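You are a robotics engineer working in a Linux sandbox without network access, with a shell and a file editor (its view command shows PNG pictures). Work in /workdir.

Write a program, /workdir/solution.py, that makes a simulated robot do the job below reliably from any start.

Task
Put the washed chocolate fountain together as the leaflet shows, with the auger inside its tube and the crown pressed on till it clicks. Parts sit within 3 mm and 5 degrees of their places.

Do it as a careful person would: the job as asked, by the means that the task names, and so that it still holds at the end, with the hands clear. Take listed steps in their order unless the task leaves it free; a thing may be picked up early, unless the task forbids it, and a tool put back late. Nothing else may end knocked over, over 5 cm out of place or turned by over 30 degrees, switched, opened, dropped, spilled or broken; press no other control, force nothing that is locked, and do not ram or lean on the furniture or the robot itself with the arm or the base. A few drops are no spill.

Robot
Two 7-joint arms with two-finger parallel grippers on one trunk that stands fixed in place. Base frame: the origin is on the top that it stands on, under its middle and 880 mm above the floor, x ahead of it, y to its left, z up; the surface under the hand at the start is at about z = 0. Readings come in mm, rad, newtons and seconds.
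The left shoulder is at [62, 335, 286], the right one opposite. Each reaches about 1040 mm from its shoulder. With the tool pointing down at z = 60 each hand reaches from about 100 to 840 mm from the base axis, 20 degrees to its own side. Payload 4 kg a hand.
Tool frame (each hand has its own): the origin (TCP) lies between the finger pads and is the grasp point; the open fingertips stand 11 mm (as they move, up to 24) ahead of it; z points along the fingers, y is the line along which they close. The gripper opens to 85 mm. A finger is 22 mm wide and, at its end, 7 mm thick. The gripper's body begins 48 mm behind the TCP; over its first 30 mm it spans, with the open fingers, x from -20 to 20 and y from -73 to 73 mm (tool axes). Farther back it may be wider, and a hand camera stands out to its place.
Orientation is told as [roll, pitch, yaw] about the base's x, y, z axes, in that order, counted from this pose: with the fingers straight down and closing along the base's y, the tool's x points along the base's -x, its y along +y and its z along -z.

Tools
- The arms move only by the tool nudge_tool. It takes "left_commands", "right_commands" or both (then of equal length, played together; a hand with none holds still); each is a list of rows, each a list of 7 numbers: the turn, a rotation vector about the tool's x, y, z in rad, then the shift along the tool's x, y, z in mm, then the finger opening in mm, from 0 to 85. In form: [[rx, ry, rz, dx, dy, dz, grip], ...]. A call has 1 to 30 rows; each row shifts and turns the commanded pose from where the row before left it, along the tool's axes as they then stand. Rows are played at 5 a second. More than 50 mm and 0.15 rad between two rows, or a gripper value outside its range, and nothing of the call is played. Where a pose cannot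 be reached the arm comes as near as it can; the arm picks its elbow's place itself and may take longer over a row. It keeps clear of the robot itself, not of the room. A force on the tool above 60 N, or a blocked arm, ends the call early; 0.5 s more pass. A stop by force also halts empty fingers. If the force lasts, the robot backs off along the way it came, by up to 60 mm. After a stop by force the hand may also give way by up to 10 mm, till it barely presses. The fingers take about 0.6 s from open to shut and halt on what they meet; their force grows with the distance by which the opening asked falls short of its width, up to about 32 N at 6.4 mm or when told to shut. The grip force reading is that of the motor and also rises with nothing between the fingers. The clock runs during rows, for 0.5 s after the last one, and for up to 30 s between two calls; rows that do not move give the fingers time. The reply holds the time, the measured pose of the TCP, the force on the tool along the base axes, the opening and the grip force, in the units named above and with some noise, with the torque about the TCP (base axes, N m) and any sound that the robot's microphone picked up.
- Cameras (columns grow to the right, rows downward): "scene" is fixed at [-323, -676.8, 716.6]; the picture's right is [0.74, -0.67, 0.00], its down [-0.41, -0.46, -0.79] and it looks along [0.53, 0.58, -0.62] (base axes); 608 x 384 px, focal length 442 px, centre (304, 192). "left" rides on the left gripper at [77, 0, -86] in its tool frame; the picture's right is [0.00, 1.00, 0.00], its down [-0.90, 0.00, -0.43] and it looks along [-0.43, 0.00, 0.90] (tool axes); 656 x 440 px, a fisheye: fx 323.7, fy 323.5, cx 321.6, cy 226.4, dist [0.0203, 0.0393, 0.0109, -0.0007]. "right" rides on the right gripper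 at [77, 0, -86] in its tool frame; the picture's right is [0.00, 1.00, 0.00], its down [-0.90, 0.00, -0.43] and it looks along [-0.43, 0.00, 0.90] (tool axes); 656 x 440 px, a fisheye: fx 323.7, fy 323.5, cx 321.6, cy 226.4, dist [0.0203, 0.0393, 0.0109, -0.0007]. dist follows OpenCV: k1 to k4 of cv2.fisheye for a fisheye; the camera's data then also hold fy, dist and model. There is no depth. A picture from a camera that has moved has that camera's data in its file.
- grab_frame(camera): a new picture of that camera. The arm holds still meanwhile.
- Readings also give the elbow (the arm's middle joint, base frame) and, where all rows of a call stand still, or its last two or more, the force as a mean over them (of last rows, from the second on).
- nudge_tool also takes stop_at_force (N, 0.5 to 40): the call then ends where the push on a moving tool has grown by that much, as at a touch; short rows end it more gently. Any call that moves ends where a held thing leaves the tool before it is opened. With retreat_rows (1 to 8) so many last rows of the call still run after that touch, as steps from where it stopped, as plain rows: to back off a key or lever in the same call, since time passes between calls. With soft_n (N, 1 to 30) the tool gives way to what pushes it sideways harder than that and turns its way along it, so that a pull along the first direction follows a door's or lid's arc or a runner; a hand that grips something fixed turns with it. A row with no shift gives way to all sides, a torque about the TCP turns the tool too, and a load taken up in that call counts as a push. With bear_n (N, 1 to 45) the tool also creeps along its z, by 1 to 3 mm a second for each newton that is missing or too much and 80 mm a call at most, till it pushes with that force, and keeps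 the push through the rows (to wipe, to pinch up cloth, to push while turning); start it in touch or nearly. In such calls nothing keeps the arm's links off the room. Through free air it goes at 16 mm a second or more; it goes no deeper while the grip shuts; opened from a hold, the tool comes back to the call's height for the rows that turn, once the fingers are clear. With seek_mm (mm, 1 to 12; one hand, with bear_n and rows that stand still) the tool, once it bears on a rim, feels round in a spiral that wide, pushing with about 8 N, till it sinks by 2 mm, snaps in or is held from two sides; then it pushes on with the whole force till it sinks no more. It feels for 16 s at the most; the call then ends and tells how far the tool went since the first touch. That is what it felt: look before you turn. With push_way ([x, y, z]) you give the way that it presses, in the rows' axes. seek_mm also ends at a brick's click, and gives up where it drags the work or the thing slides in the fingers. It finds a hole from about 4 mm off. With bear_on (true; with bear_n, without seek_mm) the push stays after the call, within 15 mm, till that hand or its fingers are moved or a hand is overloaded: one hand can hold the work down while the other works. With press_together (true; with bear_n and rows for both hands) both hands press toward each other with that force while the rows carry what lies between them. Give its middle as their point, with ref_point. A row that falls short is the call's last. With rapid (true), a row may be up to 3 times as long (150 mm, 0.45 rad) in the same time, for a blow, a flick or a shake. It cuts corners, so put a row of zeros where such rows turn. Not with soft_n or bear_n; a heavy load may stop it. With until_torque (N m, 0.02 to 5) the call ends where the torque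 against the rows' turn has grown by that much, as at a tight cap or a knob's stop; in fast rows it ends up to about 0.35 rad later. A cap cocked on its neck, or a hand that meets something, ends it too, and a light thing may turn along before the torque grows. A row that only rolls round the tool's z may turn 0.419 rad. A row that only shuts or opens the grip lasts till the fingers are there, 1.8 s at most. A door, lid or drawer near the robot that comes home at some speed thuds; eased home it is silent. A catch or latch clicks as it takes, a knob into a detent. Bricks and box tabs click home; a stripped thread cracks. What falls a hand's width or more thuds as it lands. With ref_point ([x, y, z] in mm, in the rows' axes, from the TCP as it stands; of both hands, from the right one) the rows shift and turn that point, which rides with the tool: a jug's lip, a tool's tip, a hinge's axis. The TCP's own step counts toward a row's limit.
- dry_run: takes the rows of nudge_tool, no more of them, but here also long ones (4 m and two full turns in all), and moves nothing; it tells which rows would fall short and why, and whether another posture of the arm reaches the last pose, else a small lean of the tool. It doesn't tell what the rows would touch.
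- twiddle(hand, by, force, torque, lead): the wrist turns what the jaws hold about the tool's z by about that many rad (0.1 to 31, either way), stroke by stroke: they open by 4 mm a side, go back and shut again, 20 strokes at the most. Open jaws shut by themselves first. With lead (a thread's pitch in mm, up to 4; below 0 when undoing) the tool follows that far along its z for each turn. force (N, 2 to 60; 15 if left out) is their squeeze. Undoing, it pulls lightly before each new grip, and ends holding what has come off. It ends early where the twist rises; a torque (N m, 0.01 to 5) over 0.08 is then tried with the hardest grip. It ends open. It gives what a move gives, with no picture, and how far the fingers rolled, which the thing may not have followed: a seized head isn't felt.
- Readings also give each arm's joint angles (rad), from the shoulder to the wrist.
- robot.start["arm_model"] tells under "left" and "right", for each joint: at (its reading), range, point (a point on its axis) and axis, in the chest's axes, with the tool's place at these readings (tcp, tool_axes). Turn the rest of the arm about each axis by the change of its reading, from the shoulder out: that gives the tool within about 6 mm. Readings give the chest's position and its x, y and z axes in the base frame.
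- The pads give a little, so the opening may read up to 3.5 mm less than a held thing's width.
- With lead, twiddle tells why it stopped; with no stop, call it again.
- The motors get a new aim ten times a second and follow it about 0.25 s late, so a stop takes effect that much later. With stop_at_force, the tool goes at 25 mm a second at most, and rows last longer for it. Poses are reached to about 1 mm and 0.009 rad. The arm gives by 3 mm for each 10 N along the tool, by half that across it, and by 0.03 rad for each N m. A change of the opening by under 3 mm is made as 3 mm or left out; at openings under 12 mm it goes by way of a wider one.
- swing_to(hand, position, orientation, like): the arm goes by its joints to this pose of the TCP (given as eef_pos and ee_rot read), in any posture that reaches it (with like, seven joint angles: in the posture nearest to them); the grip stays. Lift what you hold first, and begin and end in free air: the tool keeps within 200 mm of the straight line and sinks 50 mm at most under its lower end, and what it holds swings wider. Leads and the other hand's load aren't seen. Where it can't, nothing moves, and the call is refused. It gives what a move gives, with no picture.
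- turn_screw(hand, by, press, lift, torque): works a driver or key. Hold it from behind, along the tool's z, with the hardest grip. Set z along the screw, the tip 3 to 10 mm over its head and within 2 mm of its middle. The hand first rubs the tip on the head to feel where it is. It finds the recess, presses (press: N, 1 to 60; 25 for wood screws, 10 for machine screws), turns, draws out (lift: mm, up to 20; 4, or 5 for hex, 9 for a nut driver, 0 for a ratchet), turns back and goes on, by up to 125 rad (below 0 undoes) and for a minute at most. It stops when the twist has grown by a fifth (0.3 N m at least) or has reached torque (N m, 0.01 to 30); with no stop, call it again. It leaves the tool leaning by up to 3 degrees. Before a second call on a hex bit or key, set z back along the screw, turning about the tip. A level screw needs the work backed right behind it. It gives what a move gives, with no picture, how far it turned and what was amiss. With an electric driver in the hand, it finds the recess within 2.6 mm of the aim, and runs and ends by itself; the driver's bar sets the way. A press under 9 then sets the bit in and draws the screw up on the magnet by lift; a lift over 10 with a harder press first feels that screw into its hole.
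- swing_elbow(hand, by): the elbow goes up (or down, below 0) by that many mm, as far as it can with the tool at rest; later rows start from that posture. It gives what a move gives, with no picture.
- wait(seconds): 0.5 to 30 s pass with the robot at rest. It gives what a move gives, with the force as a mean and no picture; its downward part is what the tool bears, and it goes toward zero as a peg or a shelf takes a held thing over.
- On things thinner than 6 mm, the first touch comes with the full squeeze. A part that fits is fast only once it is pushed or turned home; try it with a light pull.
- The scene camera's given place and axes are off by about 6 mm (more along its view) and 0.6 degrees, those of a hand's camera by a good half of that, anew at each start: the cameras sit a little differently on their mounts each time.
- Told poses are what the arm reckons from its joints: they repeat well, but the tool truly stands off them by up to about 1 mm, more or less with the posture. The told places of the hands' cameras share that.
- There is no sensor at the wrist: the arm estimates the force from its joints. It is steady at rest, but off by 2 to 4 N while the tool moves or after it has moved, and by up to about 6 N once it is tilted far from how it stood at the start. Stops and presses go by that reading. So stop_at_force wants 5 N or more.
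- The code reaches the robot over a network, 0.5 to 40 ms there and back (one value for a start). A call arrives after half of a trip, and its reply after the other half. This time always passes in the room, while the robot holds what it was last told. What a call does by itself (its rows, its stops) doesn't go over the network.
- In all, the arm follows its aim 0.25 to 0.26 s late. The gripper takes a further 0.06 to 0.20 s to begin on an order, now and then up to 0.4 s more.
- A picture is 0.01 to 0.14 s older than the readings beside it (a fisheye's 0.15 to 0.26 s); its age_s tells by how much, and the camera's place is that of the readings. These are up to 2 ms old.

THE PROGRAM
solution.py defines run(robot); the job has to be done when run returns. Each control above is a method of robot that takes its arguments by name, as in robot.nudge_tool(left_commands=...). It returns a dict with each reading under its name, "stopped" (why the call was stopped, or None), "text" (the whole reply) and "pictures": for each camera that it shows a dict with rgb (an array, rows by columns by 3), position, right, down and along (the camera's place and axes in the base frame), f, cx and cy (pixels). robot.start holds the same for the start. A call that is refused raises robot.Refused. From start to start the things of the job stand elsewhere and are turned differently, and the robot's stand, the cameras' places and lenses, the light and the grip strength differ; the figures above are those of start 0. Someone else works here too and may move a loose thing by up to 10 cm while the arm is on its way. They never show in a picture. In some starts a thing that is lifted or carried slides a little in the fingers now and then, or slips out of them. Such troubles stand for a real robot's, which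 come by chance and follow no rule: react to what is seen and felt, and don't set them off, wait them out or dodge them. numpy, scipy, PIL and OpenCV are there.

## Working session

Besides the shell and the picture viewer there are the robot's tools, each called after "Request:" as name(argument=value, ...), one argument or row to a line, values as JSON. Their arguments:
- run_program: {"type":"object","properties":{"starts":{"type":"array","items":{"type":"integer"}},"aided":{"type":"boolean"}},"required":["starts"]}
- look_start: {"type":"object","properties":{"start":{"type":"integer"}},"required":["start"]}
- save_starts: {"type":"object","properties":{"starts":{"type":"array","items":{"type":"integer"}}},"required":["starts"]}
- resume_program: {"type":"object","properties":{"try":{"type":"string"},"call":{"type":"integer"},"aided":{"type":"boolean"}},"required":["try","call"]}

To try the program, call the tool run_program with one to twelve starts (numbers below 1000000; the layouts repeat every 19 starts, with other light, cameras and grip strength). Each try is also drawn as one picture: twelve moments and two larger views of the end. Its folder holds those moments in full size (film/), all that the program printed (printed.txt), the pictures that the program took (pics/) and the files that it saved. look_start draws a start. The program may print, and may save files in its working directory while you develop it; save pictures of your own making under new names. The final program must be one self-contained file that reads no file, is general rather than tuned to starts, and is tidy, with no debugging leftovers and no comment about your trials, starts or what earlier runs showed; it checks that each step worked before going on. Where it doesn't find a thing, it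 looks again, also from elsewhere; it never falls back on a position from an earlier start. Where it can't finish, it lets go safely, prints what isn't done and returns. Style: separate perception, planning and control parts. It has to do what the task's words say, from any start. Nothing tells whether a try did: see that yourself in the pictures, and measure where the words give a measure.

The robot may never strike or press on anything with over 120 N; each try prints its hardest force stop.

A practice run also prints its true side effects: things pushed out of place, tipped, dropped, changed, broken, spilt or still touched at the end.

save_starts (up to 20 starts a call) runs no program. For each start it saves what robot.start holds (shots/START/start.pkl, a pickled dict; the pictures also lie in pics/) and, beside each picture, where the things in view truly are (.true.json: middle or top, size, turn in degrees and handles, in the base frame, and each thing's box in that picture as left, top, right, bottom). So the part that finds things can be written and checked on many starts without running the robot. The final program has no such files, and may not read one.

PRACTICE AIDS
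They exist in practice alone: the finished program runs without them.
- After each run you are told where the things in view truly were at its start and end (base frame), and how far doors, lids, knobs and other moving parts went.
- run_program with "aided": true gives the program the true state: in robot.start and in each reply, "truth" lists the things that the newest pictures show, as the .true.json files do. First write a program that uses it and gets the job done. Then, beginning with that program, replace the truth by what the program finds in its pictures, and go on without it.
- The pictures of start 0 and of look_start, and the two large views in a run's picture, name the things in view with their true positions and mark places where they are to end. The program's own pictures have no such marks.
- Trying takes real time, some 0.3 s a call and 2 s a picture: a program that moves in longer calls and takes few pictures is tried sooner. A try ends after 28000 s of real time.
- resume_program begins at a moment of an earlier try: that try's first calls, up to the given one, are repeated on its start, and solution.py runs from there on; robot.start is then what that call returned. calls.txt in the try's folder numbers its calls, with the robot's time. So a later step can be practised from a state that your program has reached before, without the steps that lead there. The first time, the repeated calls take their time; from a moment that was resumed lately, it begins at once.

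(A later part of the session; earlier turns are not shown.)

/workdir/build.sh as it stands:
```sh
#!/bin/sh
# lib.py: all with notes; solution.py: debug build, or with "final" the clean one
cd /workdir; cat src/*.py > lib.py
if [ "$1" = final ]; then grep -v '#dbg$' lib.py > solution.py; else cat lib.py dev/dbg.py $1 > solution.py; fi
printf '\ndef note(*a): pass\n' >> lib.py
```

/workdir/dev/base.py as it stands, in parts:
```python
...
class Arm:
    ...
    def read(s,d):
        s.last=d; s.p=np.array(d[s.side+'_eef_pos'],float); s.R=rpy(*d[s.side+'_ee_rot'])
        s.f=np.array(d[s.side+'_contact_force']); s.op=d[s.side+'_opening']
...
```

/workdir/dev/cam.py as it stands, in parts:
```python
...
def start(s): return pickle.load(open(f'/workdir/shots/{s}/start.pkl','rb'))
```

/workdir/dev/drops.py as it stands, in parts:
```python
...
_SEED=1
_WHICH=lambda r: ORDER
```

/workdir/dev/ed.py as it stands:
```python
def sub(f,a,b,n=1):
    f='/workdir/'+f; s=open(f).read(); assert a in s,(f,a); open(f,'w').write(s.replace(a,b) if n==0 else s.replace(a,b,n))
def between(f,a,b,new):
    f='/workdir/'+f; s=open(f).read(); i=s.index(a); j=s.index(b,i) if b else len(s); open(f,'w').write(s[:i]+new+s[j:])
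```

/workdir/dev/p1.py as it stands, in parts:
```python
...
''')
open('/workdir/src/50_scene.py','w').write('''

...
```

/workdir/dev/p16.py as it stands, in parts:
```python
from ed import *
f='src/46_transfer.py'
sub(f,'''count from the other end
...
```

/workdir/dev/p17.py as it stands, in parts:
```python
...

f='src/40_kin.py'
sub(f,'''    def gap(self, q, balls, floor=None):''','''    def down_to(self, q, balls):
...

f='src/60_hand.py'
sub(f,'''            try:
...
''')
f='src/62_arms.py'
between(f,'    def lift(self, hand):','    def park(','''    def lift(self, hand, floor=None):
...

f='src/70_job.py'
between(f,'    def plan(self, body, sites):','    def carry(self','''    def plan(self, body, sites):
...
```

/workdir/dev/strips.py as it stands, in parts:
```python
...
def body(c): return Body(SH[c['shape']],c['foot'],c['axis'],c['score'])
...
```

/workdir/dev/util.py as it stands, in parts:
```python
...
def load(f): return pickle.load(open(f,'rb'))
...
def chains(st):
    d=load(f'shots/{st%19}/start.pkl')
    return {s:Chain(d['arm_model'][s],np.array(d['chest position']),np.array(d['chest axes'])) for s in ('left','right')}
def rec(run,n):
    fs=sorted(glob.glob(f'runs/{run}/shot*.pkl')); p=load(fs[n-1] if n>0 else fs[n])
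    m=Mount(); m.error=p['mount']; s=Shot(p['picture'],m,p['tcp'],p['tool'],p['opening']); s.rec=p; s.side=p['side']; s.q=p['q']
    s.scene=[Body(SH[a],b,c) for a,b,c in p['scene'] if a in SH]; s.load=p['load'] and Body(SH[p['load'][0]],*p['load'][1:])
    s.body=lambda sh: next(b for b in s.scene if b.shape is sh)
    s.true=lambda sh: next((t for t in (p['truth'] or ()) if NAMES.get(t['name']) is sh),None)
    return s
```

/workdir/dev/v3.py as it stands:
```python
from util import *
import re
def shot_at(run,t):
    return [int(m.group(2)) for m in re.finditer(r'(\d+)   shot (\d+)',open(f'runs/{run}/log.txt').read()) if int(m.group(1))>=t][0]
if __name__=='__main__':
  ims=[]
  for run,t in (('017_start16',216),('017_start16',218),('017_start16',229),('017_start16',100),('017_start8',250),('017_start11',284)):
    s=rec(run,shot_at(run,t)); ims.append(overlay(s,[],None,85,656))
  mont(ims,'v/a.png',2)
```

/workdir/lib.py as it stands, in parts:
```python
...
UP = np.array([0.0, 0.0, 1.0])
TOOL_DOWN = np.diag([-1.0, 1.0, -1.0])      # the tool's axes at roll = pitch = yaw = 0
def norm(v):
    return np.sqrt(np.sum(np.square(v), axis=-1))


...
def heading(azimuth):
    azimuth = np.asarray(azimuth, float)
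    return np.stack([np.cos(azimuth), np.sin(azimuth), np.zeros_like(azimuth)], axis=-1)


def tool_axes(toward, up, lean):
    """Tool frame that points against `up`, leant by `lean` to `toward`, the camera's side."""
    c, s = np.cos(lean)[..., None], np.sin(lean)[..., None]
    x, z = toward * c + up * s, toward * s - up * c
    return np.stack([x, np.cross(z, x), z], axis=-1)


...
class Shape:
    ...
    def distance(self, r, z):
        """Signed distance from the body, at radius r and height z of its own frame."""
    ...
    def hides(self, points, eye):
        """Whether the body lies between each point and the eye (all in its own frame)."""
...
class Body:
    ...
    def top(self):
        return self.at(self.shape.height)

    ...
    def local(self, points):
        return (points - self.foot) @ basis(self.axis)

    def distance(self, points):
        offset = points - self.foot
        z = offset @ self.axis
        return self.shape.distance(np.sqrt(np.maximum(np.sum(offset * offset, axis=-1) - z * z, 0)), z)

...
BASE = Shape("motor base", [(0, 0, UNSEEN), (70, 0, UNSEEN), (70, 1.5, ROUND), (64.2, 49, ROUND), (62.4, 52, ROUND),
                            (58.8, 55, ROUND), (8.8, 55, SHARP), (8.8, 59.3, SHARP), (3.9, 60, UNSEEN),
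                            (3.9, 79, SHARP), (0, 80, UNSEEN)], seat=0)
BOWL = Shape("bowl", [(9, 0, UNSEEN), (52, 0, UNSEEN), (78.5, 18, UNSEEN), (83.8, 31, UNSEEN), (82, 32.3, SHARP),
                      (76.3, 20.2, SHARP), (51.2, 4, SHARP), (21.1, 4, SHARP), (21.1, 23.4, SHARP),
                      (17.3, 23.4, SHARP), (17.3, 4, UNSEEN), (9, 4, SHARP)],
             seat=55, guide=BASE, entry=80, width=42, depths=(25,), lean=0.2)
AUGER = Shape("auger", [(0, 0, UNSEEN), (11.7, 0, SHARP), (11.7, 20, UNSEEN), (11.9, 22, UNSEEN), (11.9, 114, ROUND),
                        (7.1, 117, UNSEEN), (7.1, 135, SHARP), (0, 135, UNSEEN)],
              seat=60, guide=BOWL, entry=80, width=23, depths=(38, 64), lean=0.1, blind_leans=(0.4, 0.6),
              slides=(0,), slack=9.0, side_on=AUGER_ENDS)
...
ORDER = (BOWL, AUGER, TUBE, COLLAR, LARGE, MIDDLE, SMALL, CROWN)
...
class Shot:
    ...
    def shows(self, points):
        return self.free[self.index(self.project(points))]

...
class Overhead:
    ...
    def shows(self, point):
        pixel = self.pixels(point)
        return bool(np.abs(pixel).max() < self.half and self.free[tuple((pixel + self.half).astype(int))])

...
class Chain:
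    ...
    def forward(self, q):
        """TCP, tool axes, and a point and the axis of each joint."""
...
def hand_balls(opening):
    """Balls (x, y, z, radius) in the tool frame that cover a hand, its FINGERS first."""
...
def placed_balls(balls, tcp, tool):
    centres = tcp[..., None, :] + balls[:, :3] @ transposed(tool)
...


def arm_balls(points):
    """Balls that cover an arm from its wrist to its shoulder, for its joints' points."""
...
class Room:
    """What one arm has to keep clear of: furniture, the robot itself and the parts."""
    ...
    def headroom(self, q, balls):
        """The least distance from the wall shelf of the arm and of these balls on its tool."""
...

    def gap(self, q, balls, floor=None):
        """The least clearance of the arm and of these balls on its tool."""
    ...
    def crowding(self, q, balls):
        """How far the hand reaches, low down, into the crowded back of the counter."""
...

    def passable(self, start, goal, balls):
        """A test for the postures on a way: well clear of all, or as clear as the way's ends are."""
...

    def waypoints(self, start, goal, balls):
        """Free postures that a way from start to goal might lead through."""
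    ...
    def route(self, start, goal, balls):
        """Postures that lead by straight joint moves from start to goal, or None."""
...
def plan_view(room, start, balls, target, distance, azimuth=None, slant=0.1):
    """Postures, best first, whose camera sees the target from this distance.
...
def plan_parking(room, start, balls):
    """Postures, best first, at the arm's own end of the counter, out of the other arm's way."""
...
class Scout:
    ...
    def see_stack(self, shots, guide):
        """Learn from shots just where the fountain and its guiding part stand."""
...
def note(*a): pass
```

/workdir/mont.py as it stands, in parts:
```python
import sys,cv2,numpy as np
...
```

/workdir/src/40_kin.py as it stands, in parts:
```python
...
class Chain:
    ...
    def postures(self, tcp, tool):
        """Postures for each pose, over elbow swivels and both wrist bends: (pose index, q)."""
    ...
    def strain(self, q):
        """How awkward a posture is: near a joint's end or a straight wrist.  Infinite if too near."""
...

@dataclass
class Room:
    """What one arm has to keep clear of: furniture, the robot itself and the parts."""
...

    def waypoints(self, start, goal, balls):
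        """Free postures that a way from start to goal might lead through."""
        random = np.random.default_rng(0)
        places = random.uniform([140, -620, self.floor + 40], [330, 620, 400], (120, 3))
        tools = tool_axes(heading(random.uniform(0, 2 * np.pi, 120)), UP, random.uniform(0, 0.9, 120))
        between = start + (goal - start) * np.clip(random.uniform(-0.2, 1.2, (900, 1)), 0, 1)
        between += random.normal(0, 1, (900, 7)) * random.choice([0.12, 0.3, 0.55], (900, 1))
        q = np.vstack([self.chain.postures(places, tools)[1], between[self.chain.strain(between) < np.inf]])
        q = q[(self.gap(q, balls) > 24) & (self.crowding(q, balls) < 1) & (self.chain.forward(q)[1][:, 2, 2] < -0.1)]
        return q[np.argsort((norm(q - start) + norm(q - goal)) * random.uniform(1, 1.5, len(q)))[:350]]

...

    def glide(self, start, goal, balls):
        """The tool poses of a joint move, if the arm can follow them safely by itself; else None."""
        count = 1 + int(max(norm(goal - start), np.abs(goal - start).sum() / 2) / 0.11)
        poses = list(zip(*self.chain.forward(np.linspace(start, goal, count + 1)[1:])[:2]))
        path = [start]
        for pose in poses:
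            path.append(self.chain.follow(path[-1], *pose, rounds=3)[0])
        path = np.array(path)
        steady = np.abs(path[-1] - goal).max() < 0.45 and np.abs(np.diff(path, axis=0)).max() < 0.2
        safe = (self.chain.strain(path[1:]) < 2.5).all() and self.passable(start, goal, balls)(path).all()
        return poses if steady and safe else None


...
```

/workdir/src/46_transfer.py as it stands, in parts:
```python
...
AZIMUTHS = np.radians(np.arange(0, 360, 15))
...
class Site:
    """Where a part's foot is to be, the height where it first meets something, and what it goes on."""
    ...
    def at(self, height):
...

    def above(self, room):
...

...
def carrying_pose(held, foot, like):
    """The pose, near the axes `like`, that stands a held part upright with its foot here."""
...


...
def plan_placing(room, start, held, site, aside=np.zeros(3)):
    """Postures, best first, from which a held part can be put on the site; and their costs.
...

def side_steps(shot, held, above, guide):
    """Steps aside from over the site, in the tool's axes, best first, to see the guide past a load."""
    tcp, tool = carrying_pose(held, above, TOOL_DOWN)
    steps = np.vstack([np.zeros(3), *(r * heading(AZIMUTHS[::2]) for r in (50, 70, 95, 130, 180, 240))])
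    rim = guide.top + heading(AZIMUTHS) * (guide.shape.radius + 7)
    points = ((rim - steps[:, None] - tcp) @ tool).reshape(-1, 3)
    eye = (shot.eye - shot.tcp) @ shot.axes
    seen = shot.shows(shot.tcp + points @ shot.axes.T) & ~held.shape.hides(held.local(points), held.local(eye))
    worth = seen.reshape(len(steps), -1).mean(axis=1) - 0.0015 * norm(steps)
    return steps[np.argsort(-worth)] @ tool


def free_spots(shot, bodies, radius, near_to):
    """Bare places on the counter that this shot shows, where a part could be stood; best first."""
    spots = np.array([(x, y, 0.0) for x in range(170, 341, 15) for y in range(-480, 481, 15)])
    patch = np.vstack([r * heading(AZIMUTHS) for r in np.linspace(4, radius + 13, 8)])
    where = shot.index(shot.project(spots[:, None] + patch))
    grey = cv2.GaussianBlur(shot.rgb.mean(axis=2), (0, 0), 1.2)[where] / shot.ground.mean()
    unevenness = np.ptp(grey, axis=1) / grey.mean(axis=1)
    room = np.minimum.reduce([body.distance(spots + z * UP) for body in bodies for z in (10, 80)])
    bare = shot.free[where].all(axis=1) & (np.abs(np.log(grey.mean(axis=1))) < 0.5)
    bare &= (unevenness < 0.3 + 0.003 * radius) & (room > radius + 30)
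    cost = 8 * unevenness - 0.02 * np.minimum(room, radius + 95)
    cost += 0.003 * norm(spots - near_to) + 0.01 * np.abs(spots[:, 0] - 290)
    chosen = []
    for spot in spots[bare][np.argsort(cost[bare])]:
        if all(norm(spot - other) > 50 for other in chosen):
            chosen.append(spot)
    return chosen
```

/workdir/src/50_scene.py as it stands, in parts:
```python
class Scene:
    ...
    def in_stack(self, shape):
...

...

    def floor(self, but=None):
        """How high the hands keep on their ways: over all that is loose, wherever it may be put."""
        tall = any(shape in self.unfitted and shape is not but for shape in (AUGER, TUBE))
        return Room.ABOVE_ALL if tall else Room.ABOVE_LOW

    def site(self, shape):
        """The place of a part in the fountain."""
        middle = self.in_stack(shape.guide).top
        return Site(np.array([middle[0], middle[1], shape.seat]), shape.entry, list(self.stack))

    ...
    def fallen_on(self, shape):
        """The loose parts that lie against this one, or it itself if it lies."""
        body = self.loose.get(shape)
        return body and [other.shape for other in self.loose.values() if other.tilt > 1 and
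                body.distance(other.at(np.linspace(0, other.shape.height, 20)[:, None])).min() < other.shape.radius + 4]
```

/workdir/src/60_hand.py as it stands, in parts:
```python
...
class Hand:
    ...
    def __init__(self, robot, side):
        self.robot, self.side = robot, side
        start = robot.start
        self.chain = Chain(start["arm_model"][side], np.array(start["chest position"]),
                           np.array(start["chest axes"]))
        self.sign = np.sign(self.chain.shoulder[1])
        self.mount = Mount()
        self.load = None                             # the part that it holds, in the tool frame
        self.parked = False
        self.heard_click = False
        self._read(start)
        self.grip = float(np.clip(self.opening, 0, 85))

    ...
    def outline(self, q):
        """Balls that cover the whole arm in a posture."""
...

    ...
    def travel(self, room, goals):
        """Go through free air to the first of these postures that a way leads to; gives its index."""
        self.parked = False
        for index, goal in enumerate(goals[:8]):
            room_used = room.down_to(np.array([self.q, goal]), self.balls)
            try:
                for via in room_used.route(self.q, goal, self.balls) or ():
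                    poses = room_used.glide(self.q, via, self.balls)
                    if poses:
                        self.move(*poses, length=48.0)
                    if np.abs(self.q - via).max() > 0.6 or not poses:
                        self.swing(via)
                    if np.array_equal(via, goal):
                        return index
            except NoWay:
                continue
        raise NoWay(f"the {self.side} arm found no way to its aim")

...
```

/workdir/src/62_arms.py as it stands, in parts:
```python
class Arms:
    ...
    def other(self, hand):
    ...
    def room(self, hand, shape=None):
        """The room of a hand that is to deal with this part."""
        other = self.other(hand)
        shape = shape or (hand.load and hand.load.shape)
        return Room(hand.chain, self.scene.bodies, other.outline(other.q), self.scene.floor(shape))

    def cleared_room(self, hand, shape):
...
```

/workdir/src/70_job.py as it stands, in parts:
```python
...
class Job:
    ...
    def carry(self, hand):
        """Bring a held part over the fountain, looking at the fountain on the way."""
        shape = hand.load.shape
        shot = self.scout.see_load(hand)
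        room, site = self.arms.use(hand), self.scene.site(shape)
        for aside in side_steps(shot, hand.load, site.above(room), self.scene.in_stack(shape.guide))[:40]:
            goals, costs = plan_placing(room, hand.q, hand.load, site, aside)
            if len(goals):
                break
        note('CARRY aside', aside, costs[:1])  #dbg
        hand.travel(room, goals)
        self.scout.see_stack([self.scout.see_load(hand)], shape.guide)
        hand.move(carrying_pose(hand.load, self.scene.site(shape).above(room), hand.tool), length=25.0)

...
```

```bash
cd /workdir && for r in 018_start8 018_start11 018_start16 018_start1; do echo "== $r"; sed -n '/DROP bowl/,$p' runs/$r/log.txt | grep -E "DROP|TROUBLE|SEARCH|candidates|closer|MOVED|trouble|PICK|CARRY" | cut -c1-210 | head -16; done
```

```text
== 018_start8
241 DROP bowl from [293.6,82.6,222.6]
245 DROPPED at [322.9,140.8,231.8]
245   travel trouble the bowl slipped (made) 5 from [1.1,0.7,-0.1,1.3,0.3,1.2,-1.6]
245 TROUBLE the bowl slipped (made)
248 SEARCH bowl <bow 0.56 [323.0,140.7,231.9] t12.0 err[-116.0,-2.3,215.9]>
271 candidates <bow 0.56 [439.2,143.2,16.1] t0.0 err[0.2,0.2,0.1]>
283   MOVED chocolate fountain leaflet [576.0, 398.0, 133.0] [583.0, 404.0, 133.0] T 0 0
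    r=_pick(self,shape,sites); rng=_DROP['rng']
    note('PICK', shape.name, hand.side, 'cost', cost, 'lean', grasp.lean, 'depth', grasp.depth, 'toward', grasp.toward, 'foot' * grasp.from_foot, 'low' * (grasp.run_up < 50), 'lay' * site.lying)  #dbg
== 018_start11
169 DROP bowl from [276.1,-168.8,190.0]
173   MOVED coffee cup [518.0, -47.0, 33.0] [524.0, -49.0, 33.0] T 0 0
175 DROPPED at [327.7,63.3,199.7]
175   travel trouble the bowl slipped (made) 19 from [0.9,0.1,0.0,2.1,0.2,1.0,-2.2]
175 TROUBLE the bowl slipped (made)
178 SEARCH bowl <bow 0.47 [327.7,63.3,199.7] t2.9 err[-154.3,75.3,149.7] T155>
203 candidates <bow 0.17 [486.0,-13.0,24.2] t0.0 err[4.0,-1.0,-25.8] T155> <bow 0.14 [348.5,41.9,91.8] t90.0 err[-133.5,53.9,41.8] T155> <bow 0.11 [528.8,182.4,16.1] t0.0 err[46.8,194.4,-33.9] T155>
226 candidates <bow 0.10 [495.3,598.0,16.1] t0.0 err[13.3,610.0,-33.9] T155> <bow 0.07 [427.0,677.8,31.2] t18.3 err[-55.0,689.8,-18.8] T155> <bow 0.06 [489.5,109.3,24.1] t0.0 err[7.5,121.3,-25.9] T155>
242 candidates <bow 0.15 [484.8,-14.6,33.1] t23.2 err[2.8,-2.6,-16.9] T155> <bow 0.08 [247.9,166.2,32.6] t21.5 err[-234.1,178.2,-17.4] T155> <bow 0.07 [398.5,-388.7,24.2] t0.0 err[-83.5,-376.7,-25.8] T155>
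242 TROUBLE the bowl was not found
242 SEARCH bowl <bow 0.47 [327.7,63.3,199.7] t2.9 err[-154.3,75.3,149.7] T155>
262 candidates <bow 0.12 [485.5,-17.3,24.7] t12.4 err[3.5,-5.3,-25.3] T155> <bow 0.11 [524.4,183.9,24.2] t0.0 err[42.4,195.9,-25.8] T155> <bow 0.10 [303.5,47.5,91.8] t90.0 err[-178.5,59.5,41.8] T155>
276 candidates <bow 0.12 [497.8,656.2,24.2] t0.0 err[15.8,668.2,-25.8] T155> <bow 0.07 [247.6,186.4,31.9] t18.0 err[-234.4,198.4,-18.1] T155>
293 candidates <bow 0.12 [486.5,-15.5,33.1] t20.6 err[4.5,-3.5,-16.9] T155> <bow 0.06 [329.3,-665.4,16.1] t0.0 err[-152.7,-653.4,-33.9] T155> <bow 0.04 [502.1,308.5,32.8] t19.2 err[20.1,320.5,-17.2] T155>
293 TROUBLE the bowl was not found
293 SEARCH bowl <bow 0.47 [327.7,63.3,199.7] t2.9 err[-154.3,75.3,149.7] T155>
== 018_start16
143 DROP bowl from [285.5,77.4,234.5]
145   MOVED small fountain tier [246.0, 299.0, 23.0] [240.0, 302.0, 23.0] T 0 0
145   MOVED fountain crown [266.0, 188.0, 20.0] [223.0, 147.0, 16.0] T 0 14
147 DROPPED at [338.8,265.5,188.1]
147   travel trouble the bowl slipped (made) 9 from [1.1,0.6,-0.0,1.4,0.1,0.9,-0.2]
147 TROUBLE the bowl slipped (made)
149 SEARCH bowl <bow 0.48 [338.8,265.5,188.1] t0.4 err[10.8,29.5,148.1] T20>
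164 candidates <bow 0.66 [329.5,236.2,38.3] t19.6 err[1.5,0.2,-1.7] T20> <bow 0.15 [303.6,355.9,91.8] t90.0 err[-24.4,119.9,51.8] T20> <bow 0.14 [511.4,165.3,24.2] t0.0 err[183.4,-70.7,-15.8] T20>
164   travel trouble the left arm found no way to its aim 51 from [1.9,0.7,1.3,1.8,0.0,1.4,-1.9]
164 TROUBLE the left arm found no way to its aim
164 SEARCH bowl <bow 0.66 [329.5,236.2,38.3] t19.6 err[1.5,0.2,-1.7] T20>
187 candidates <bow 0.66 [329.2,235.9,39.7] t20.3 err[1.2,-0.1,-0.3] T20> <bow 0.12 [275.4,115.3,91.8] t90.0 err[-52.6,-120.7,51.8] T20> <bow 0.10 [499.3,320.8,24.2] t0.0 err[171.3,84.8,-15.8] T20>
207 PICK bowl right cost 2.01 lean 0.20 depth 25 toward [0.8,0.6,0.2]   
217 CARRY aside [-0.0,-240.0,0.5] [0.4]
246 PICK auger right cost 2.05 lean 0.20 depth 38 toward [0.1,1.0,0.0]   
256 CARRY aside [-49.0,0.0,-9.9] [0.5]
== 018_start1
133 DROP bowl from [268.7,281.2,188.0]
136 DROPPED at [269.0,208.3,188.3]
136 TROUBLE the bowl slipped (made)
138 SEARCH bowl <bow 0.51 [269.0,208.3,188.4] t0.4 err[1.0,-70.7,134.4]>
170 candidates <bow 0.44 [268.6,280.0,51.9] t4.4 err[0.6,1.0,-2.1]> <bow 0.15 [352.7,235.3,83.8] t90.0 err[84.7,-43.7,29.8]> <bow 0.05 [304.4,209.2,108.2] t91.6 err[36.4,-69.8,54.2]>
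185   closer <bow 0.55 [267.9,280.2,53.1] t0.2 err[-0.1,1.2,-0.9]>
202 PICK bowl right cost 1.81 lean 0.20 depth 25 toward [0.8,0.6,0.0]   
212 CARRY aside [0.0,-240.0,-0.2] [0.5]
238 PICK auger right cost 2.06 lean 0.20 depth 38 toward [0.5,0.9,0.0]   
248 CARRY aside [-49.0,0.0,-9.9] [0.5]
252 DROP auger from [246.4,-119.7,285.2]
255 DROPPED at [256.9,-65.2,267.4]
255   travel trouble the auger slipped (made) 55 from [0.9,-0.4,1.1,2.0,0.2,1.3,1.2]
255 TROUBLE the auger slipped (made)
257 SEARCH auger <aug 0.48 [256.9,-65.2,267.4] t3.8 err[-122.1,98.8,256.4] T90>
266 candidates <aug 0.36 [378.5,-162.7,11.9] t90.0 err[-0.5,1.3,0.9] T90> <aug 0.11 [263.3,89.1,110.0] t73.7 err[-115.7,253.1,99.0] T90> <aug 0.10 [315.8,105.5,116.8] t52.7 err[-63.2,269.5,105.8] T90>
```

View /workdir/runs/018_start11/film.png

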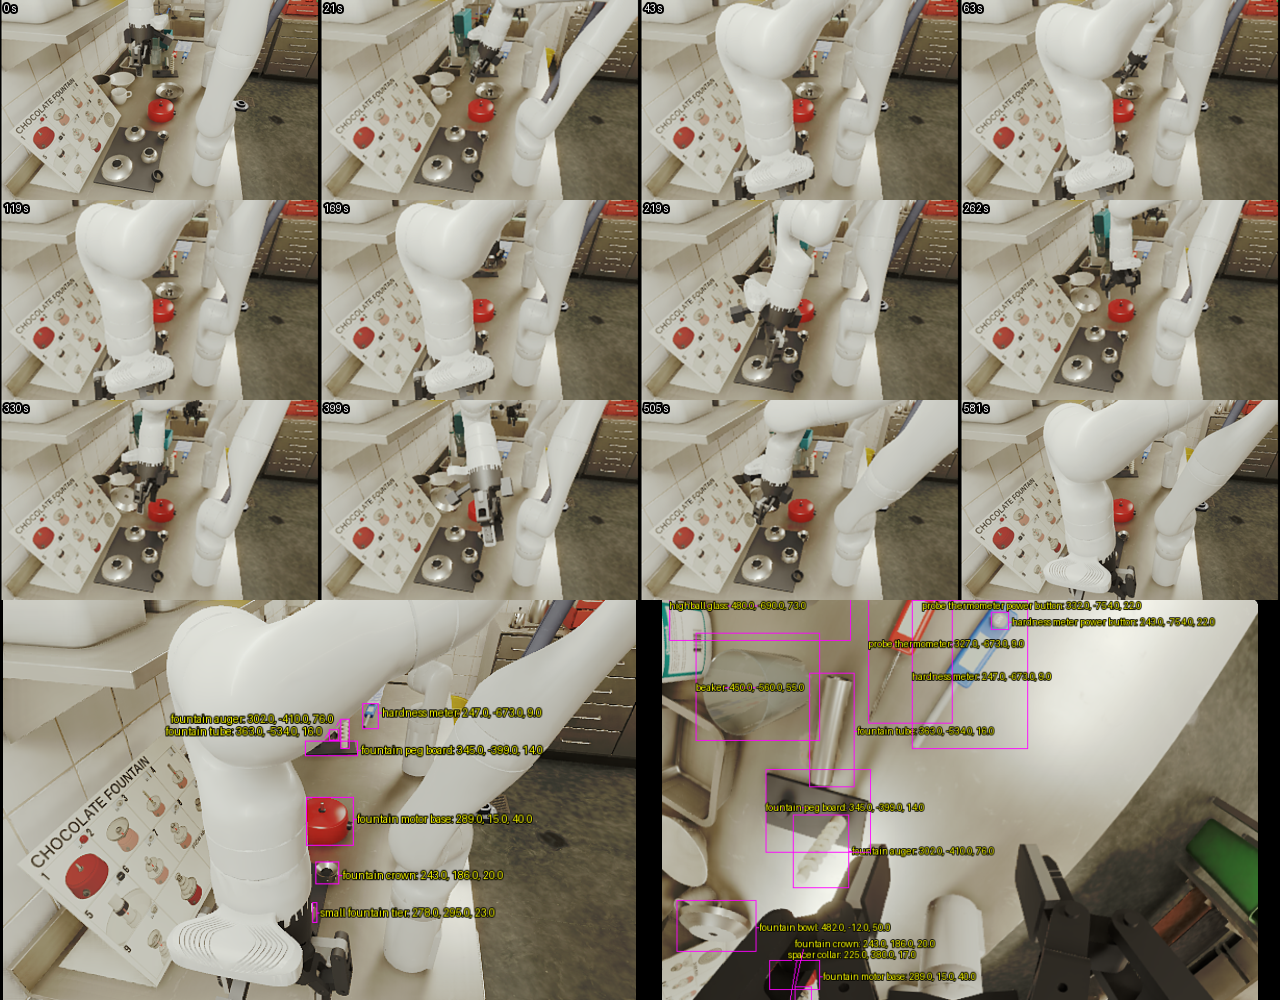

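```bash
cd /workdir && sed -n '/DROP bowl/,$p' runs/018_start16/log.txt | cut -c1-200 | sed -n 7,24p; sed -n '/DROP bowl/,$p' runs/018_start8/log.txt | cut -c1-200 | sed -n 5,18p; cat > dev/t9.py <<'E'
from util import *
from v3 import shot_at
for t in (240,250,255,262):
    try: s=rec('018_start8',shot_at('018_start8',t)); print(t,[x['centre'] for x in s.rec['truth'] if 'leaflet' in x['name']])
    except Exception as e: print(e)
s=rec('018_start16',shot_at('018_start16',160)); C=chains(16); print(s.side,s.q,s.tcp)
d=load('shots/16/start.pkl')
qr=plan_parking(Room(C['right'],[],[],155),np.array(d['right_joint angles']),hand_balls(85))[0]
tcp,tool,p,_=C['right'].forward(qr); b=placed_balls(hand_balls(85),tcp,tool); oth=np.vstack([b[b[:,3]>15],arm_balls(p)])
room=Room(C['left'],s.scene,oth,155.); balls=hand_balls(85)
G=plan_parking(room,s.q,balls); print(room.gap(s.q,balls),room.crowding(s.q,balls),room.headroom(s.q,balls))
for g in G[:8]:
    r=room.route(s.q,g,balls); print(g,r and len(r))
E
python3 dev/t9.py
```

```text
147 TROUBLE the bowl slipped (made)
149 SEARCH bowl <bow 0.48 [338.8,265.5,188.1] t0.4 err[10.8,29.5,148.1] T20>
153   travel left #0 1.10 rad 3.8s tcp [286.2,355.7,288.0] q [0.7,-0.5,0.9,2.2,0.0,1.1,1.2] qerr 0.21
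153   shot 16 left wall 220
157   swing left 0.91 rad 3.8s
162   swing left 1.38 rad 4.8s
164   swing left 0.76 rad 2.9s
164   travel left #0 3.04 rad 11.5s tcp [307.1,146.1,266.6] q [1.9,0.7,1.3,1.8,0.0,1.4,-1.9] qerr 0.01
164   shot 17 left wall 231
164 candidates <bow 0.66 [329.5,236.2,38.3] t19.6 err[1.5,0.2,-1.7] T20> <bow 0.15 [303.6,355.9,91.8] t90.0 err[-24.4,119.9,51.8] T20> <bow 0.14 [511.4,165.3,24.2] t0.0 err[183.4,-70.7,-15.8] T20>
164   travel trouble the left arm found no way to its aim 51 from [1.9,0.7,1.3,1.8,0.0,1.4,-1.9]
164 TROUBLE the left arm found no way to its aim
164 SEARCH bowl <bow 0.66 [329.5,236.2,38.3] t19.6 err[1.5,0.2,-1.7] T20>
180   swing left 1.38 rad 15.7s
180   travel left #0 1.36 rad 15.7s tcp [228.1,263.5,288.3] q [1.5,-0.7,0.3,2.3,0.5,1.3,-1.1] qerr 0.09
180   shot 18 left wall 253
187   travel left #0 1.15 rad 6.9s tcp [255.9,363.0,245.4] q [0.7,-0.3,0.7,2.3,0.2,1.1,-2.3] qerr 0.18
187   shot 19 left wall 260
245 TROUBLE the bowl slipped (made)
248 SEARCH bowl <bow 0.56 [323.0,140.7,231.9] t12.0 err[-116.0,-2.3,215.9]>
251   travel left #0 1.24 rad 3.2s tcp [311.5,87.9,245.6] q [0.7,-0.1,-0.0,2.2,-0.0,0.6,0.0] qerr 0.05
251   shot 24 left wall 344
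256   travel left #0 1.66 rad 4.4s tcp [276.8,91.3,270.0] q [0.8,0.1,-0.1,1.9,0.0,1.2,-1.6] qerr 0.09
256   shot 25 left wall 350
256 ON SITE <bow 0.05 [292.2,107.2,70.9] t0.2 err[-146.8,-35.8,54.9]> [0.4,0.3,-0.2] True
263   travel left #0 3.10 rad 7.1s tcp [268.1,86.8,284.1] q [0.6,0.1,-0.3,1.9,0.0,1.2,1.5] qerr 0.31
263   shot 26 left wall 357
271   swing left 2.39 rad 8.1s
271   travel left #0 2.38 rad 8.1s tcp [221.6,113.7,288.2] q [-0.4,-0.5,-1.1,2.0,-0.2,1.1,-0.9] qerr 0.01
271   shot 27 left wall 364
271 candidates <bow 0.56 [439.2,143.2,16.1] t0.0 err[0.2,0.2,0.1]>
274   travel left #0 0.31 rad 2.9s tcp [261.4,262.9,292.7] q [-0.6,-0.5,-0.8,2.2,-0.1,1.1,-1.0] qerr 0.03
240 []
250 []
255 []
262 []
left [ 1.89  0.68  1.3   1.78  0.01  1.4  -1.89] [307.1 146.1 266.6]
17.656807698780057 0.0 38.53923160613601
[ 0.75 -0.28  1.57  1.89  0.29  1.27 -1.89] None
[ 0.75 -0.28  1.57  1.89  0.29  1.27 -1.36] None
[ 0.85 -0.56  1.36  1.89  0.56  1.41 -1.72] None
[ 0.26  0.23  1.6   1.89 -0.24  1.27 -1.73] None
[ 0.85 -0.56  1.36  1.89  0.56  1.41 -1.2 ] None
[ 0.26  0.23  1.6   1.89 -0.24  1.27 -1.21] None
[ 0.75 -0.28  1.57  1.89  0.29  1.27 -0.84] None
[ 0.85 -0.56  1.36  1.89  0.56  1.41 -2.24] None
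```

```bash
cd /workdir && cat >> dev/t9.py <<'E'
g=G[0]; Q=np.linspace(s.q,g,12)
print(room.gap(Q,balls)); print(room.headroom(Q,balls)); print(room.crowding(Q,balls)); print(C['left'].forward(Q)[0])
W=room.waypoints(s.q,g,balls); print(len(W)); ps=room.passable(s.q,g,balls)
for e in (s.q,g):
    sh=np.linspace(0,1,14)[1:-1,None,None]; ok=ps(e+(W-e)*sh).all(axis=0); print(ok.sum(), np.sort(norm(W-e))[:10], ok[np.argsort(norm(W-e))][:20].astype(int))
print(replace(room,other_arm=[]).gap(Q,balls)); print(replace(room,bodies=[]).gap(Q,balls));print(replace(room,floor=0).gap(Q,balls))
E
python3 dev/t9.py | tail -24
```

```text
[ 0.26  0.23  1.6   1.89 -0.24  1.27 -1.21] None
[ 0.75 -0.28  1.57  1.89  0.29  1.27 -0.84] None
[ 0.85 -0.56  1.36  1.89  0.56  1.41 -2.24] None
[ 17.66  -7.48 -45.12 -52.   -52.   -52.   -52.   -52.   -52.   -17.15  26.96  78.14]
[ 38.54  -7.48 -45.12 -52.   -52.   -52.   -52.   -52.   -52.   -17.15  26.96  78.14]
[0. 0. 0. 0. 0. 0. 0. 0. 0. 0. 0. 0.]
[[307.09 145.71 266.42]
 [331.67 183.35 280.65]
 [350.68 225.66 292.78]
 [363.26 271.56 302.64]
 [368.79 319.79 310.08]
 [366.92 368.98 314.98]
 [357.55 417.74 317.28]
 [340.92 464.67 316.94]
 [317.5  508.45 313.98]
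 [288.03 547.89 308.43]
 [253.49 582.   300.4 ]
 [215.   610.   290.  ]]
350
65 [0.15 0.2  0.24 0.25 0.27 0.28 0.3  0.3  0.31 0.34] [1 1 1 1 1 1 1 1 1 1 1 1 1 1 1 1 1 1 1 1]
209 [0.15 0.16 0.18 0.18 0.18 0.18 0.19 0.21 0.21 0.22] [1 1 1 1 1 1 1 1 1 1 1 1 1 1 1 1 1 1 1 1]
[ 17.66  -7.48 -45.12 -52.   -52.   -52.   -52.   -52.   -52.   -17.15  26.96  78.14]
[ 17.66  -7.48 -45.12 -52.   -52.   -52.   -52.   -52.   -52.   -17.15  26.96  78.14]
[ 17.66  -7.48 -45.12 -52.   -52.   -52.   -52.   -52.   -52.   -17.15  26.96  78.14]
```

```bash
cd /workdir && cat > dev/troute.py <<'E'
from util import *
from multiprocessing import Pool
C=chains(16); d=load('shots/16/start.pkl'); s=rec('018_start16',16)
qr=plan_parking(Room(C['right'],[],[],155),np.array(d['right_joint angles']),hand_balls(85))[0]
tcp,tool,p,_=C['right'].forward(qr); b=placed_balls(hand_balls(85),tcp,tool); oth=np.vstack([b[b[:,3]>15],arm_balls(p)])
room=Room(C['left'],s.scene,oth,155.); balls=hand_balls(60)
def rq(r):
    while 1:
        if r.random()<0.25: G=plan_parking(room,r.uniform(-2,2,7),balls)
        else: G=plan_view(room,r.uniform(-2,2,7),balls,np.array([r.uniform(180,420),r.uniform(-450,520),0]),r.choice([290,400]),r.uniform(-3,3),r.choice([.1,.3,.6]))
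        if len(G): return G[0]
def one(k):
    r=np.random.default_rng(k); a,g=rq(r),rq(r); t=time.time(); w=room.route(a,g,balls)
    return (len(w),norm(np.diff([a]+w,axis=0)).sum()/norm(g-a),time.time()-t) if w else (0,np.nan,time.time()-t)
with Pool(2) as p: R=np.array(p.map(one,range(160)))
print('fail',np.flatnonzero(R[:,0]==0),'hops',np.bincount(R[:,0].astype(int)),'stretch',np.nanmean(R[R[:,0]>1,1]),'time',R[:,2].mean(),R[:,2].max())
E
export OMP_NUM_THREADS=1; time python3 dev/troute.py
```

```text
fail [ 47  73  91  92 155] hops [ 5 46 40 44 20  5] stretch 1.1625852535218693 time 0.1568096771836281 1.2051880359649658/workdir/dev/troute.py:14: RuntimeWarning: invalid value encountered in scalar divide
  return (len(w),norm(np.diff([a]+w,axis=0)).sum()/norm(g-a),time.time()-t) if w else (0,np.nan,time.time()-t)

real	0m21.131s
user	0m38.258s
sys	0m0.645s
```

```bash
cd /workdir && cat > dev/p18.py <<'E'
from ed import *
f='src/40_kin.py'
between(f,'    def waypoints(','    def glide(','''    def waypoints(self, start, goal, balls, spacing):
        """Free postures, no nearer to each other than the spacing, that a way might lead through."""
        random = np.random.default_rng(0)
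        places = random.uniform([140, -620, self.floor + 40], [330, 620, 400], (160, 3))
        tools = tool_axes(heading(random.uniform(0, 2 * np.pi, 160)), UP, random.uniform(0, 0.9, 160))
        between = start + (goal - start) * np.clip(random.uniform(-0.2, 1.2, (1500, 1)), 0, 1)
        between += random.normal(0, 1, (1500, 7)) * random.choice([1, 2.5, 4.5], (1500, 1)) * (0.1 + spacing / 6)
        q = np.vstack([self.chain.postures(places, tools)[1], between[self.chain.strain(between) < np.inf]])
        q = q[(self.gap(q, balls) > 24) & (self.crowding(q, balls) < 1) & (self.chain.forward(q)[1][:, 2, 2] < -0.1)]
        q = q[np.argsort((norm(q - start) + norm(q - goal)) * random.uniform(1, 1.5, len(q)))]
        return q[~np.tril(norm(q[:, None] - q) < spacing, -1).any(axis=1)][:350]

    def route(self, start, goal, balls):
        """Postures that lead by straight joint moves from start to goal, or None."""
        passable = self.passable(start, goal, balls)

        def clear(a, b):
            shares = np.linspace(0, 1, 3 + int(np.abs(b - a).sum(axis=-1).max() / 0.2))[1:-1, None, None]
            return passable(a + (b - a) * shares).all(axis=0)

        if clear(start[None], goal[None])[0]:
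            return [goal]
        ways = (way_through(np.vstack([start, goal, self.waypoints(start, goal, balls, spacing)]), clear)
                for spacing in (0.25, 0.45, 0.7))
        return next(filter(None, ways), None)

''')
sub(f,'@dataclass\nclass Room:','''def way_through(nodes, clear):
    """A short way from the first node to the second, by links that pass the test `clear`; or None."""
    lengths = norm(nodes[:, None] - nodes)
    costs = 0.3 + lengths + 0.6 * lengths ** 2
    for _ in range(120):
        following = dijkstra(costs, indices=1, return_predecessors=True)[1]
        if following[0] < 0:
            break
        path = [0]
        while path[-1] != 1:
            path.append(following[path[-1]])
        path = np.array(path)
        blocked = np.flatnonzero(~clear(nodes[path[:-1]], nodes[path[1:]]))
        if not len(blocked):
            way = [0]
            while way[-1] < len(path) - 1:
                ahead = clear(nodes[path[way[-1:]]], nodes[path[way[-1] + 1:]])
                way.append(way[-1] + 1 + max(np.flatnonzero(ahead), default=0))
            return list(nodes[path[way[1:]]])
        for a, b in zip(path[blocked], path[blocked + 1]):
            alike = np.outer(lengths[a] < 0.3 * lengths[a, b], lengths[b] < 0.3 * lengths[a, b])
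            costs += 2.0 * (alike | alike.T)
            costs[a, b] = costs[b, a] = np.inf
    return None


@dataclass
class Room:''')
E
python3 dev/p18.py; ./build.sh; export OMP_NUM_THREADS=1; time python3 dev/troute.py 2>/dev/null; sed -i 's/waypoints(s.q,g,balls)/waypoints(s.q,g,balls,.25)/' dev/t9.py; python3 dev/t9.py | sed -n 7,14p
```

```text
fail [73 91 92] hops [ 3 46 40 48 15  7  1] stretch 1.1454383434884383 time 0.1586274743080139 2.623302459716797
[ 0.75 -0.28  1.57  1.89  0.29  1.27 -1.89] 3
[ 0.75 -0.28  1.57  1.89  0.29  1.27 -1.36] 3
[ 0.85 -0.56  1.36  1.89  0.56  1.41 -1.72] 3
[ 0.26  0.23  1.6   1.89 -0.24  1.27 -1.73] 5
[ 0.85 -0.56  1.36  1.89  0.56  1.41 -1.2 ] 4
[ 0.26  0.23  1.6   1.89 -0.24  1.27 -1.21] 4
[ 0.75 -0.28  1.57  1.89  0.29  1.27 -0.84] 3
[ 0.85 -0.56  1.36  1.89  0.56  1.41 -2.24] 3
real	0m19.143s
user	0m36.238s
sys	0m0.156s
```

```bash
cd /workdir && cat > dev/p19.py <<'E'
from ed import *
f='src/60_hand.py'
between(f,'        self.parked = False\n        for index, goal','            room_used =','''        self.parked, tried = False, []
        for index, goal in enumerate(goals):
            if len(tried) >= 6 or any(np.abs(goal - other)[:6].max() < 0.4 for other in tried):
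                continue
            tried.append(goal)
''')
f='src/70_job.py'
sub(f,"'foot' * grasp.from_foot, 'low' * (grasp.run_up < 50), 'lay' * site.lying)","'foot' * grasp.from_foot, 'low' * (grasp.run_up < 50), 'lay' * bool(site.lying))")
between(f,'        for aside in side_steps(','        hand.travel(room, goals)\n        self.scout.see_stack([self.scout.see_load','''        goals = plan_approach(room, hand.q, shot, hand.load, site, self.scene.in_stack(shape.guide))
''')
f='src/46_transfer.py'
between(f,'def side_steps(','def free_spots','''def side_steps(shot, held, above, guide):
    """Steps aside from over the site, in the tool's axes, to see the guide past a load; with costs, best first."""
    tcp, tool = carrying_pose(held, above, TOOL_DOWN)
    steps = np.vstack([np.zeros(3), *(r * heading(AZIMUTHS[::2]) for r in (50, 70, 95, 130, 180, 240))])
    rim = guide.top + heading(AZIMUTHS) * (guide.shape.radius + 7)
    points = ((rim - steps[:, None] - tcp) @ tool).reshape(-1, 3)
    eye = (shot.eye - shot.tcp) @ shot.axes
    seen = shot.shows(shot.tcp + points @ shot.axes.T) & ~held.shape.hides(held.local(points), held.local(eye))
    costs = 0.015 * norm(steps) - 10 * seen.reshape(len(steps), -1).mean(axis=1)
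    return [(costs[i] - costs.min(), steps[i] @ tool) for i in np.argsort(costs)]


def plan_approach(room, start, shot, held, site, guide):
    """Postures, best first, beside the site, that show the guide and from which a part can be fitted."""
    here, ways = room.chain.forward(start)[0], []
    for dislike, aside in side_steps(shot, held, site.above(room), guide)[:40]:
        if ways and dislike > 0.8:
            break
        postures, costs = plan_placing(room, start, held, site, aside)
        ways += zip(dislike + costs + 0.004 * norm(room.chain.forward(postures)[0] - here), postures)
    return [q for _, q in sorted(ways, key=lambda way: way[0])]


''')
f='src/50_scene.py'
between(f,'    def floor(self','    def site(','''    def floor(self, but=None):
        """How high the hands keep on their ways: over all that is loose, but for this part."""
        tall = [body.shape for body in self.loose.values() if body.top[2] > Room.ABOVE_LOW - 20]
        tall += [shape for shape in self.mislaid if shape.long]
        return Room.ABOVE_ALL if set(tall) - {but} else Room.ABOVE_LOW

''')
between(f,'        return body and [other.shape',None,'''        return body and [other.shape for other in self.loose.values() if other.tilt > 1 and body.distance(
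            other.at(np.linspace(0, other.shape.height, 20)[:, None])).min() < other.shape.radius + 4]
''')
f='src/62_arms.py'
sub(f,'''        shape = shape or (hand.load and hand.load.shape)
        return Room(hand.chain, self.scene.bodies, other.outline(other.q), self.scene.floor(shape))
''','''        wide_load = hand.load and hand.load.shape is BOWL    # it starts clear of the tall parts, and leaves them
        floor = Room.ABOVE_LOW if wide_load else self.scene.floor(shape)
        return Room(hand.chain, self.scene.bodies, other.outline(other.q), floor)
''')
sub('src/46_transfer.py',"    postures, costs = plan_placing(room, start, held, site, aside)\n","    postures, costs = plan_placing(room, start, held, site, aside)\n        note('CARRY aside', aside, dislike, costs[:1])  #dbg\n")
sub('dev/drops.py',"_WHICH=lambda r: ORDER","_WHICH=lambda r: ORDER[1:]")
E
python3 dev/p19.py; ./build.sh dev/drops.py; python3 dev/undef.py; cat > dev/t10.py <<'E'
from util import *
from v3 import shot_at
import re,lib
lib.note=lambda *a: print('   ',*a)
for run in ('017_start12','017_start16'):
  C=chains(int(run[9:]))
  for m in re.finditer(r'(\d+) CARRY aside (.*)',open(f'runs/{run}/log.txt').read()):
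    s=rec(run,shot_at(run,int(m.group(1))-1)); sh=s.load.shape; k=ORDER.index(sh); stack=s.scene[:k+1]
    room=Room(C[s.side],s.scene,[],90. if sh is not AUGER else 155.); g=next(b for b in stack if b.shape is sh.guide)
    site=Site(np.r_[g.top[:2],sh.seat],sh.entry,stack); t=time.time(); lib.note=lambda *a:None
    G=plan_approach(room,s.q,s,s.load,site,g)
    print(sh.name,'was',m.group(2),'from',s.tcp,'to',C[s.side].forward(G[0])[0],'base',site.foot[:2],f'{time.time()-t:.1f}s',len(G))
E
export OMP_NUM_THREADS=1; python3 dev/t10.py
```

```text
undefined set()
unused ['sc']
long [2123, 2137, 2146, 2153, 2171, 2177, 2200]
bowl was [-0.1,-240.0,0.5] [0.8] from [ 266.4 -179.4  204.3] to [215.58 -96.   139.63] base [284.89  16.59] 0.2s 364
auger was [-49.0,0.0,-10.0] [0.5] from [ 272.4 -389.1  296. ] to [271.2  -36.73 295.17] base [284.94  14.54] 0.3s 472
tube was [-87.5,0.1,-37.0] [0.8] from [ 172.6 -335.4  239.5] to [ 244.4  -111.84  344.33] base [284.13  15.36] 0.3s 415
spacer collar was [-46.0,-0.2,-52.8] [1.4] from [262.  410.1 138.9] to [219.39 -25.87 249.73] base [284.24  16.45] 0.2s 72
large tier was [-31.6,82.2,-35.8] [0.9] from [389.7 384.7 151.4] to [184.09   8.3  262.  ] base [283.56  16.05] 0.2s 89
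middle tier was [-39.0,82.2,-27.2] [0.4] from [372.  209.9 153.4] to [232.01  98.37 264.01] base [284.53  16.1 ] 0.3s 407
small tier was [-58.0,0.0,-39.3] [0.4] from [261.9 303.4 153.2] to [213.08  31.01 264.74] base [283.88  16.09] 0.2s 488
crown was [-49.0,-0.0,-9.9] [0.3] from [261.7 177.6 137.1] to [233.27  26.32 248.35] base [284.28  16.09] 0.3s 799
bowl was [-0.0,-240.0,0.3] [1.2] from [ 292.9 -196.8  204. ] to [208.4   12.37 139.14] base [276.97  34.09] 0.2s 325
auger was [-49.0,0.0,-10.0] [0.7] from [ 276.9 -406.   296.1] to [263.5  -17.5  296.06] base [277.34  34.13] 0.5s 623
tube was [-87.3,0.1,-37.5] [0.4] from [ 287.5 -219.4  239.3] to [187.88 -13.31 344.54] base [276.88  34.19] 0.3s 416
spacer collar was [-45.7,-0.1,-53.0] [1.5] from [237.2 419.9 139. ] to [238.52 -35.19 250.25] base [277.53  32.38] 0.2s 70
large tier was [-38.9,82.2,-27.4] [0.9] from [368.4 364.8 152.6] to [224.1  114.86 263.09] base [276.89  32.59] 0.3s 285
middle tier was [-39.3,82.2,-26.8] [0.4] from [383.7 206.3 153.1] to [225.1  115.14 263.35] base [276.91  32.87] 0.3s 322
small tier was [-57.7,0.0,-39.6] [0.3] from [248.2 293.9 152.6] to [212.11  68.07 264.  ] base [276.79  33.07] 0.2s 423
small tier was [-57.3,-0.0,-40.2] [0.3] from [286.3 259.2 152.6] to [212.02  68.07 263.5 ] base [276.79  33.07] 0.2s 373
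crown was [-49.1,-0.0,-9.5] [0.3] from [268.7 183.9 137.7] to [224.1   44.33 247.63] base [276.36  32.45] 0.3s 768
```

```bash
cd /workdir && grep -h -E "not where it was" runs/*/log.txt | grep TROUBLE | cut -c1-80; grep -E "MOVED" runs/*/log.txt | cut -c6-150 | head -20; cat > dev/t11.py <<'E'
from util import *
from v3 import shot_at
s=rec('017_start16',shot_at('017_start16',139)); held=s.load; g=s.scene[0]
for h in (108,130,150,173):
    above=np.r_[g.top[:2],h]
    tcp, tool = carrying_pose(held, above, TOOL_DOWN); o=[]
    for r in (70,130,180,240):
      steps=r*heading(AZIMUTHS[::2]); rim = g.at(52) + heading(AZIMUTHS) * 62
      points = ((rim - steps[:, None] - tcp) @ tool).reshape(-1, 3); eye = (s.eye - s.tcp) @ s.axes
      seen = s.shows(s.tcp + points @ s.axes.T) & ~held.shape.hides(held.local(points), held.local(eye))
      o.append((r,seen.reshape(len(steps), -1).mean(axis=1).max().round(2),seen.reshape(len(steps), -1).mean(axis=1).argmax()*30))
    print(h,[(a,float(b),int(c)) for a,b,c in o])
E
python3 dev/t11.py
```

```text
102 TROUBLE the bowl is not where it was
107 TROUBLE the bowl is not where it was
141 TROUBLE the auger is not where it was
170 TROUBLE the auger is not where it was
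210 TROUBLE the auger is not where it was
238 TROUBLE the auger is not where it was
265 TROUBLE the auger is not where it was
307 TROUBLE the auger is not where it was
336 TROUBLE the auger is not where it was
365 TROUBLE the auger is not where it was
393 TROUBLE the auger is not where it was
689 TROUBLE the small tier is not where it was
141 TROUBLE the auger is not where it was
179 TROUBLE the auger is not where it was
204 TROUBLE the auger is not where it was
244 TROUBLE the auger is not where it was
282 TROUBLE the auger is not where it was
322 TROUBLE the auger is not where it was
361 TROUBLE the tube is not where it was
444 TROUBLE the auger is not where it was
473 TROUBLE the auger is not where it was
247 TROUBLE the auger is not where it was
812 TROUBLE the auger is not where it was
226 TROUBLE the tube is not where it was
251 TROUBLE the tube is not where it was
195 TROUBLE the bowl is not where it was
016_start10/log.txt:689   MOVED small fountain tier [277.0, 289.0, 23.0] [308.0, 251.0, 23.0] T 0 0
016_start10/log.txt:689   MOVED small fountain tier [308.0, 251.0, 23.0] [323.0, 233.0, 23.0] T 0 0
016_start8/log.txt:    if o and norm(np.array(o['centre'])-t['centre'])>4 and not _held.get(t['name']): note('  MOVED',t['name'],o['centre'],t['c
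017_start16/log.txt:228   MOVED probe thermometer power button [333.0, -754.0, 22.0] [323.0, -754.0, 22.0] T None None
017_start16/log.txt:230   MOVED probe thermometer [325.0, -673.0, 9.0] [332.0, -669.0, 11.0] T 0 175
017_start16/log.txt:230   MOVED probe thermometer power button [323.0, -754.0, 22.0] [332.0, -752.0, 5.0] T None None
018_start11/log.txt:173   MOVED coffee cup [518.0, -47.0, 33.0] [524.0, -49.0, 33.0] T 0 0
018_start16/log.txt:145   MOVED small fountain tier [246.0, 299.0, 23.0] [240.0, 302.0, 23.0] T 0 0
018_start16/log.txt:145   MOVED fountain crown [266.0, 188.0, 20.0] [223.0, 147.0, 16.0] T 0 14
018_start8/log.txt:195   MOVED fountain bowl [346.0, -95.0, 16.0] [324.0, -151.0, 16.0] T 0 0
018_start8/log.txt:195   MOVED fountain bowl [324.0, -151.0, 16.0] [321.0, -158.0, 16.0] T 0 0
018_start8/log.txt:283   MOVED chocolate fountain leaflet [576.0, 398.0, 133.0] [583.0, 404.0, 133.0] T 0 0
108 [(70, 0.38, 0), (130, 0.67, 300), (180, 0.83, 60), (240, 0.71, 270)]
130 [(70, 0.29, 0), (130, 0.58, 60), (180, 0.88, 60), (240, 1.0, 270)]
150 [(70, 0.25, 0), (130, 0.54, 60), (180, 0.79, 60), (240, 1.0, 60)]
173 [(70, 0.54, 30), (130, 0.75, 60), (180, 0.96, 300), (240, 1.0, 60)]
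```

```bash
cd /workdir && python3 - <<'E'
import sys; sys.path.insert(0,'dev')
from ed import *
sub('src/46_transfer.py',"    rim = guide.top + heading(AZIMUTHS) * (guide.shape.radius + 7)\n","    rim = (guide.middle if guide.shape is BASE else guide.top) + heading(AZIMUTHS) * (guide.shape.radius + 7)\n")
E
./build.sh dev/drops.py; export OMP_NUM_THREADS=1; python3 dev/t10.py | grep bowl
```

```text
bowl was [-0.1,-240.0,0.5] [0.8] from [ 266.4 -179.4  204.3] to [ 153.45 -109.58  139.63] base [284.89  16.59] 0.1s 87
bowl was [-0.0,-240.0,0.3] [1.2] from [ 292.9 -196.8  204. ] to [ 273.75 -147.77  139.14] base [276.97  34.09] 0.1s 127
```

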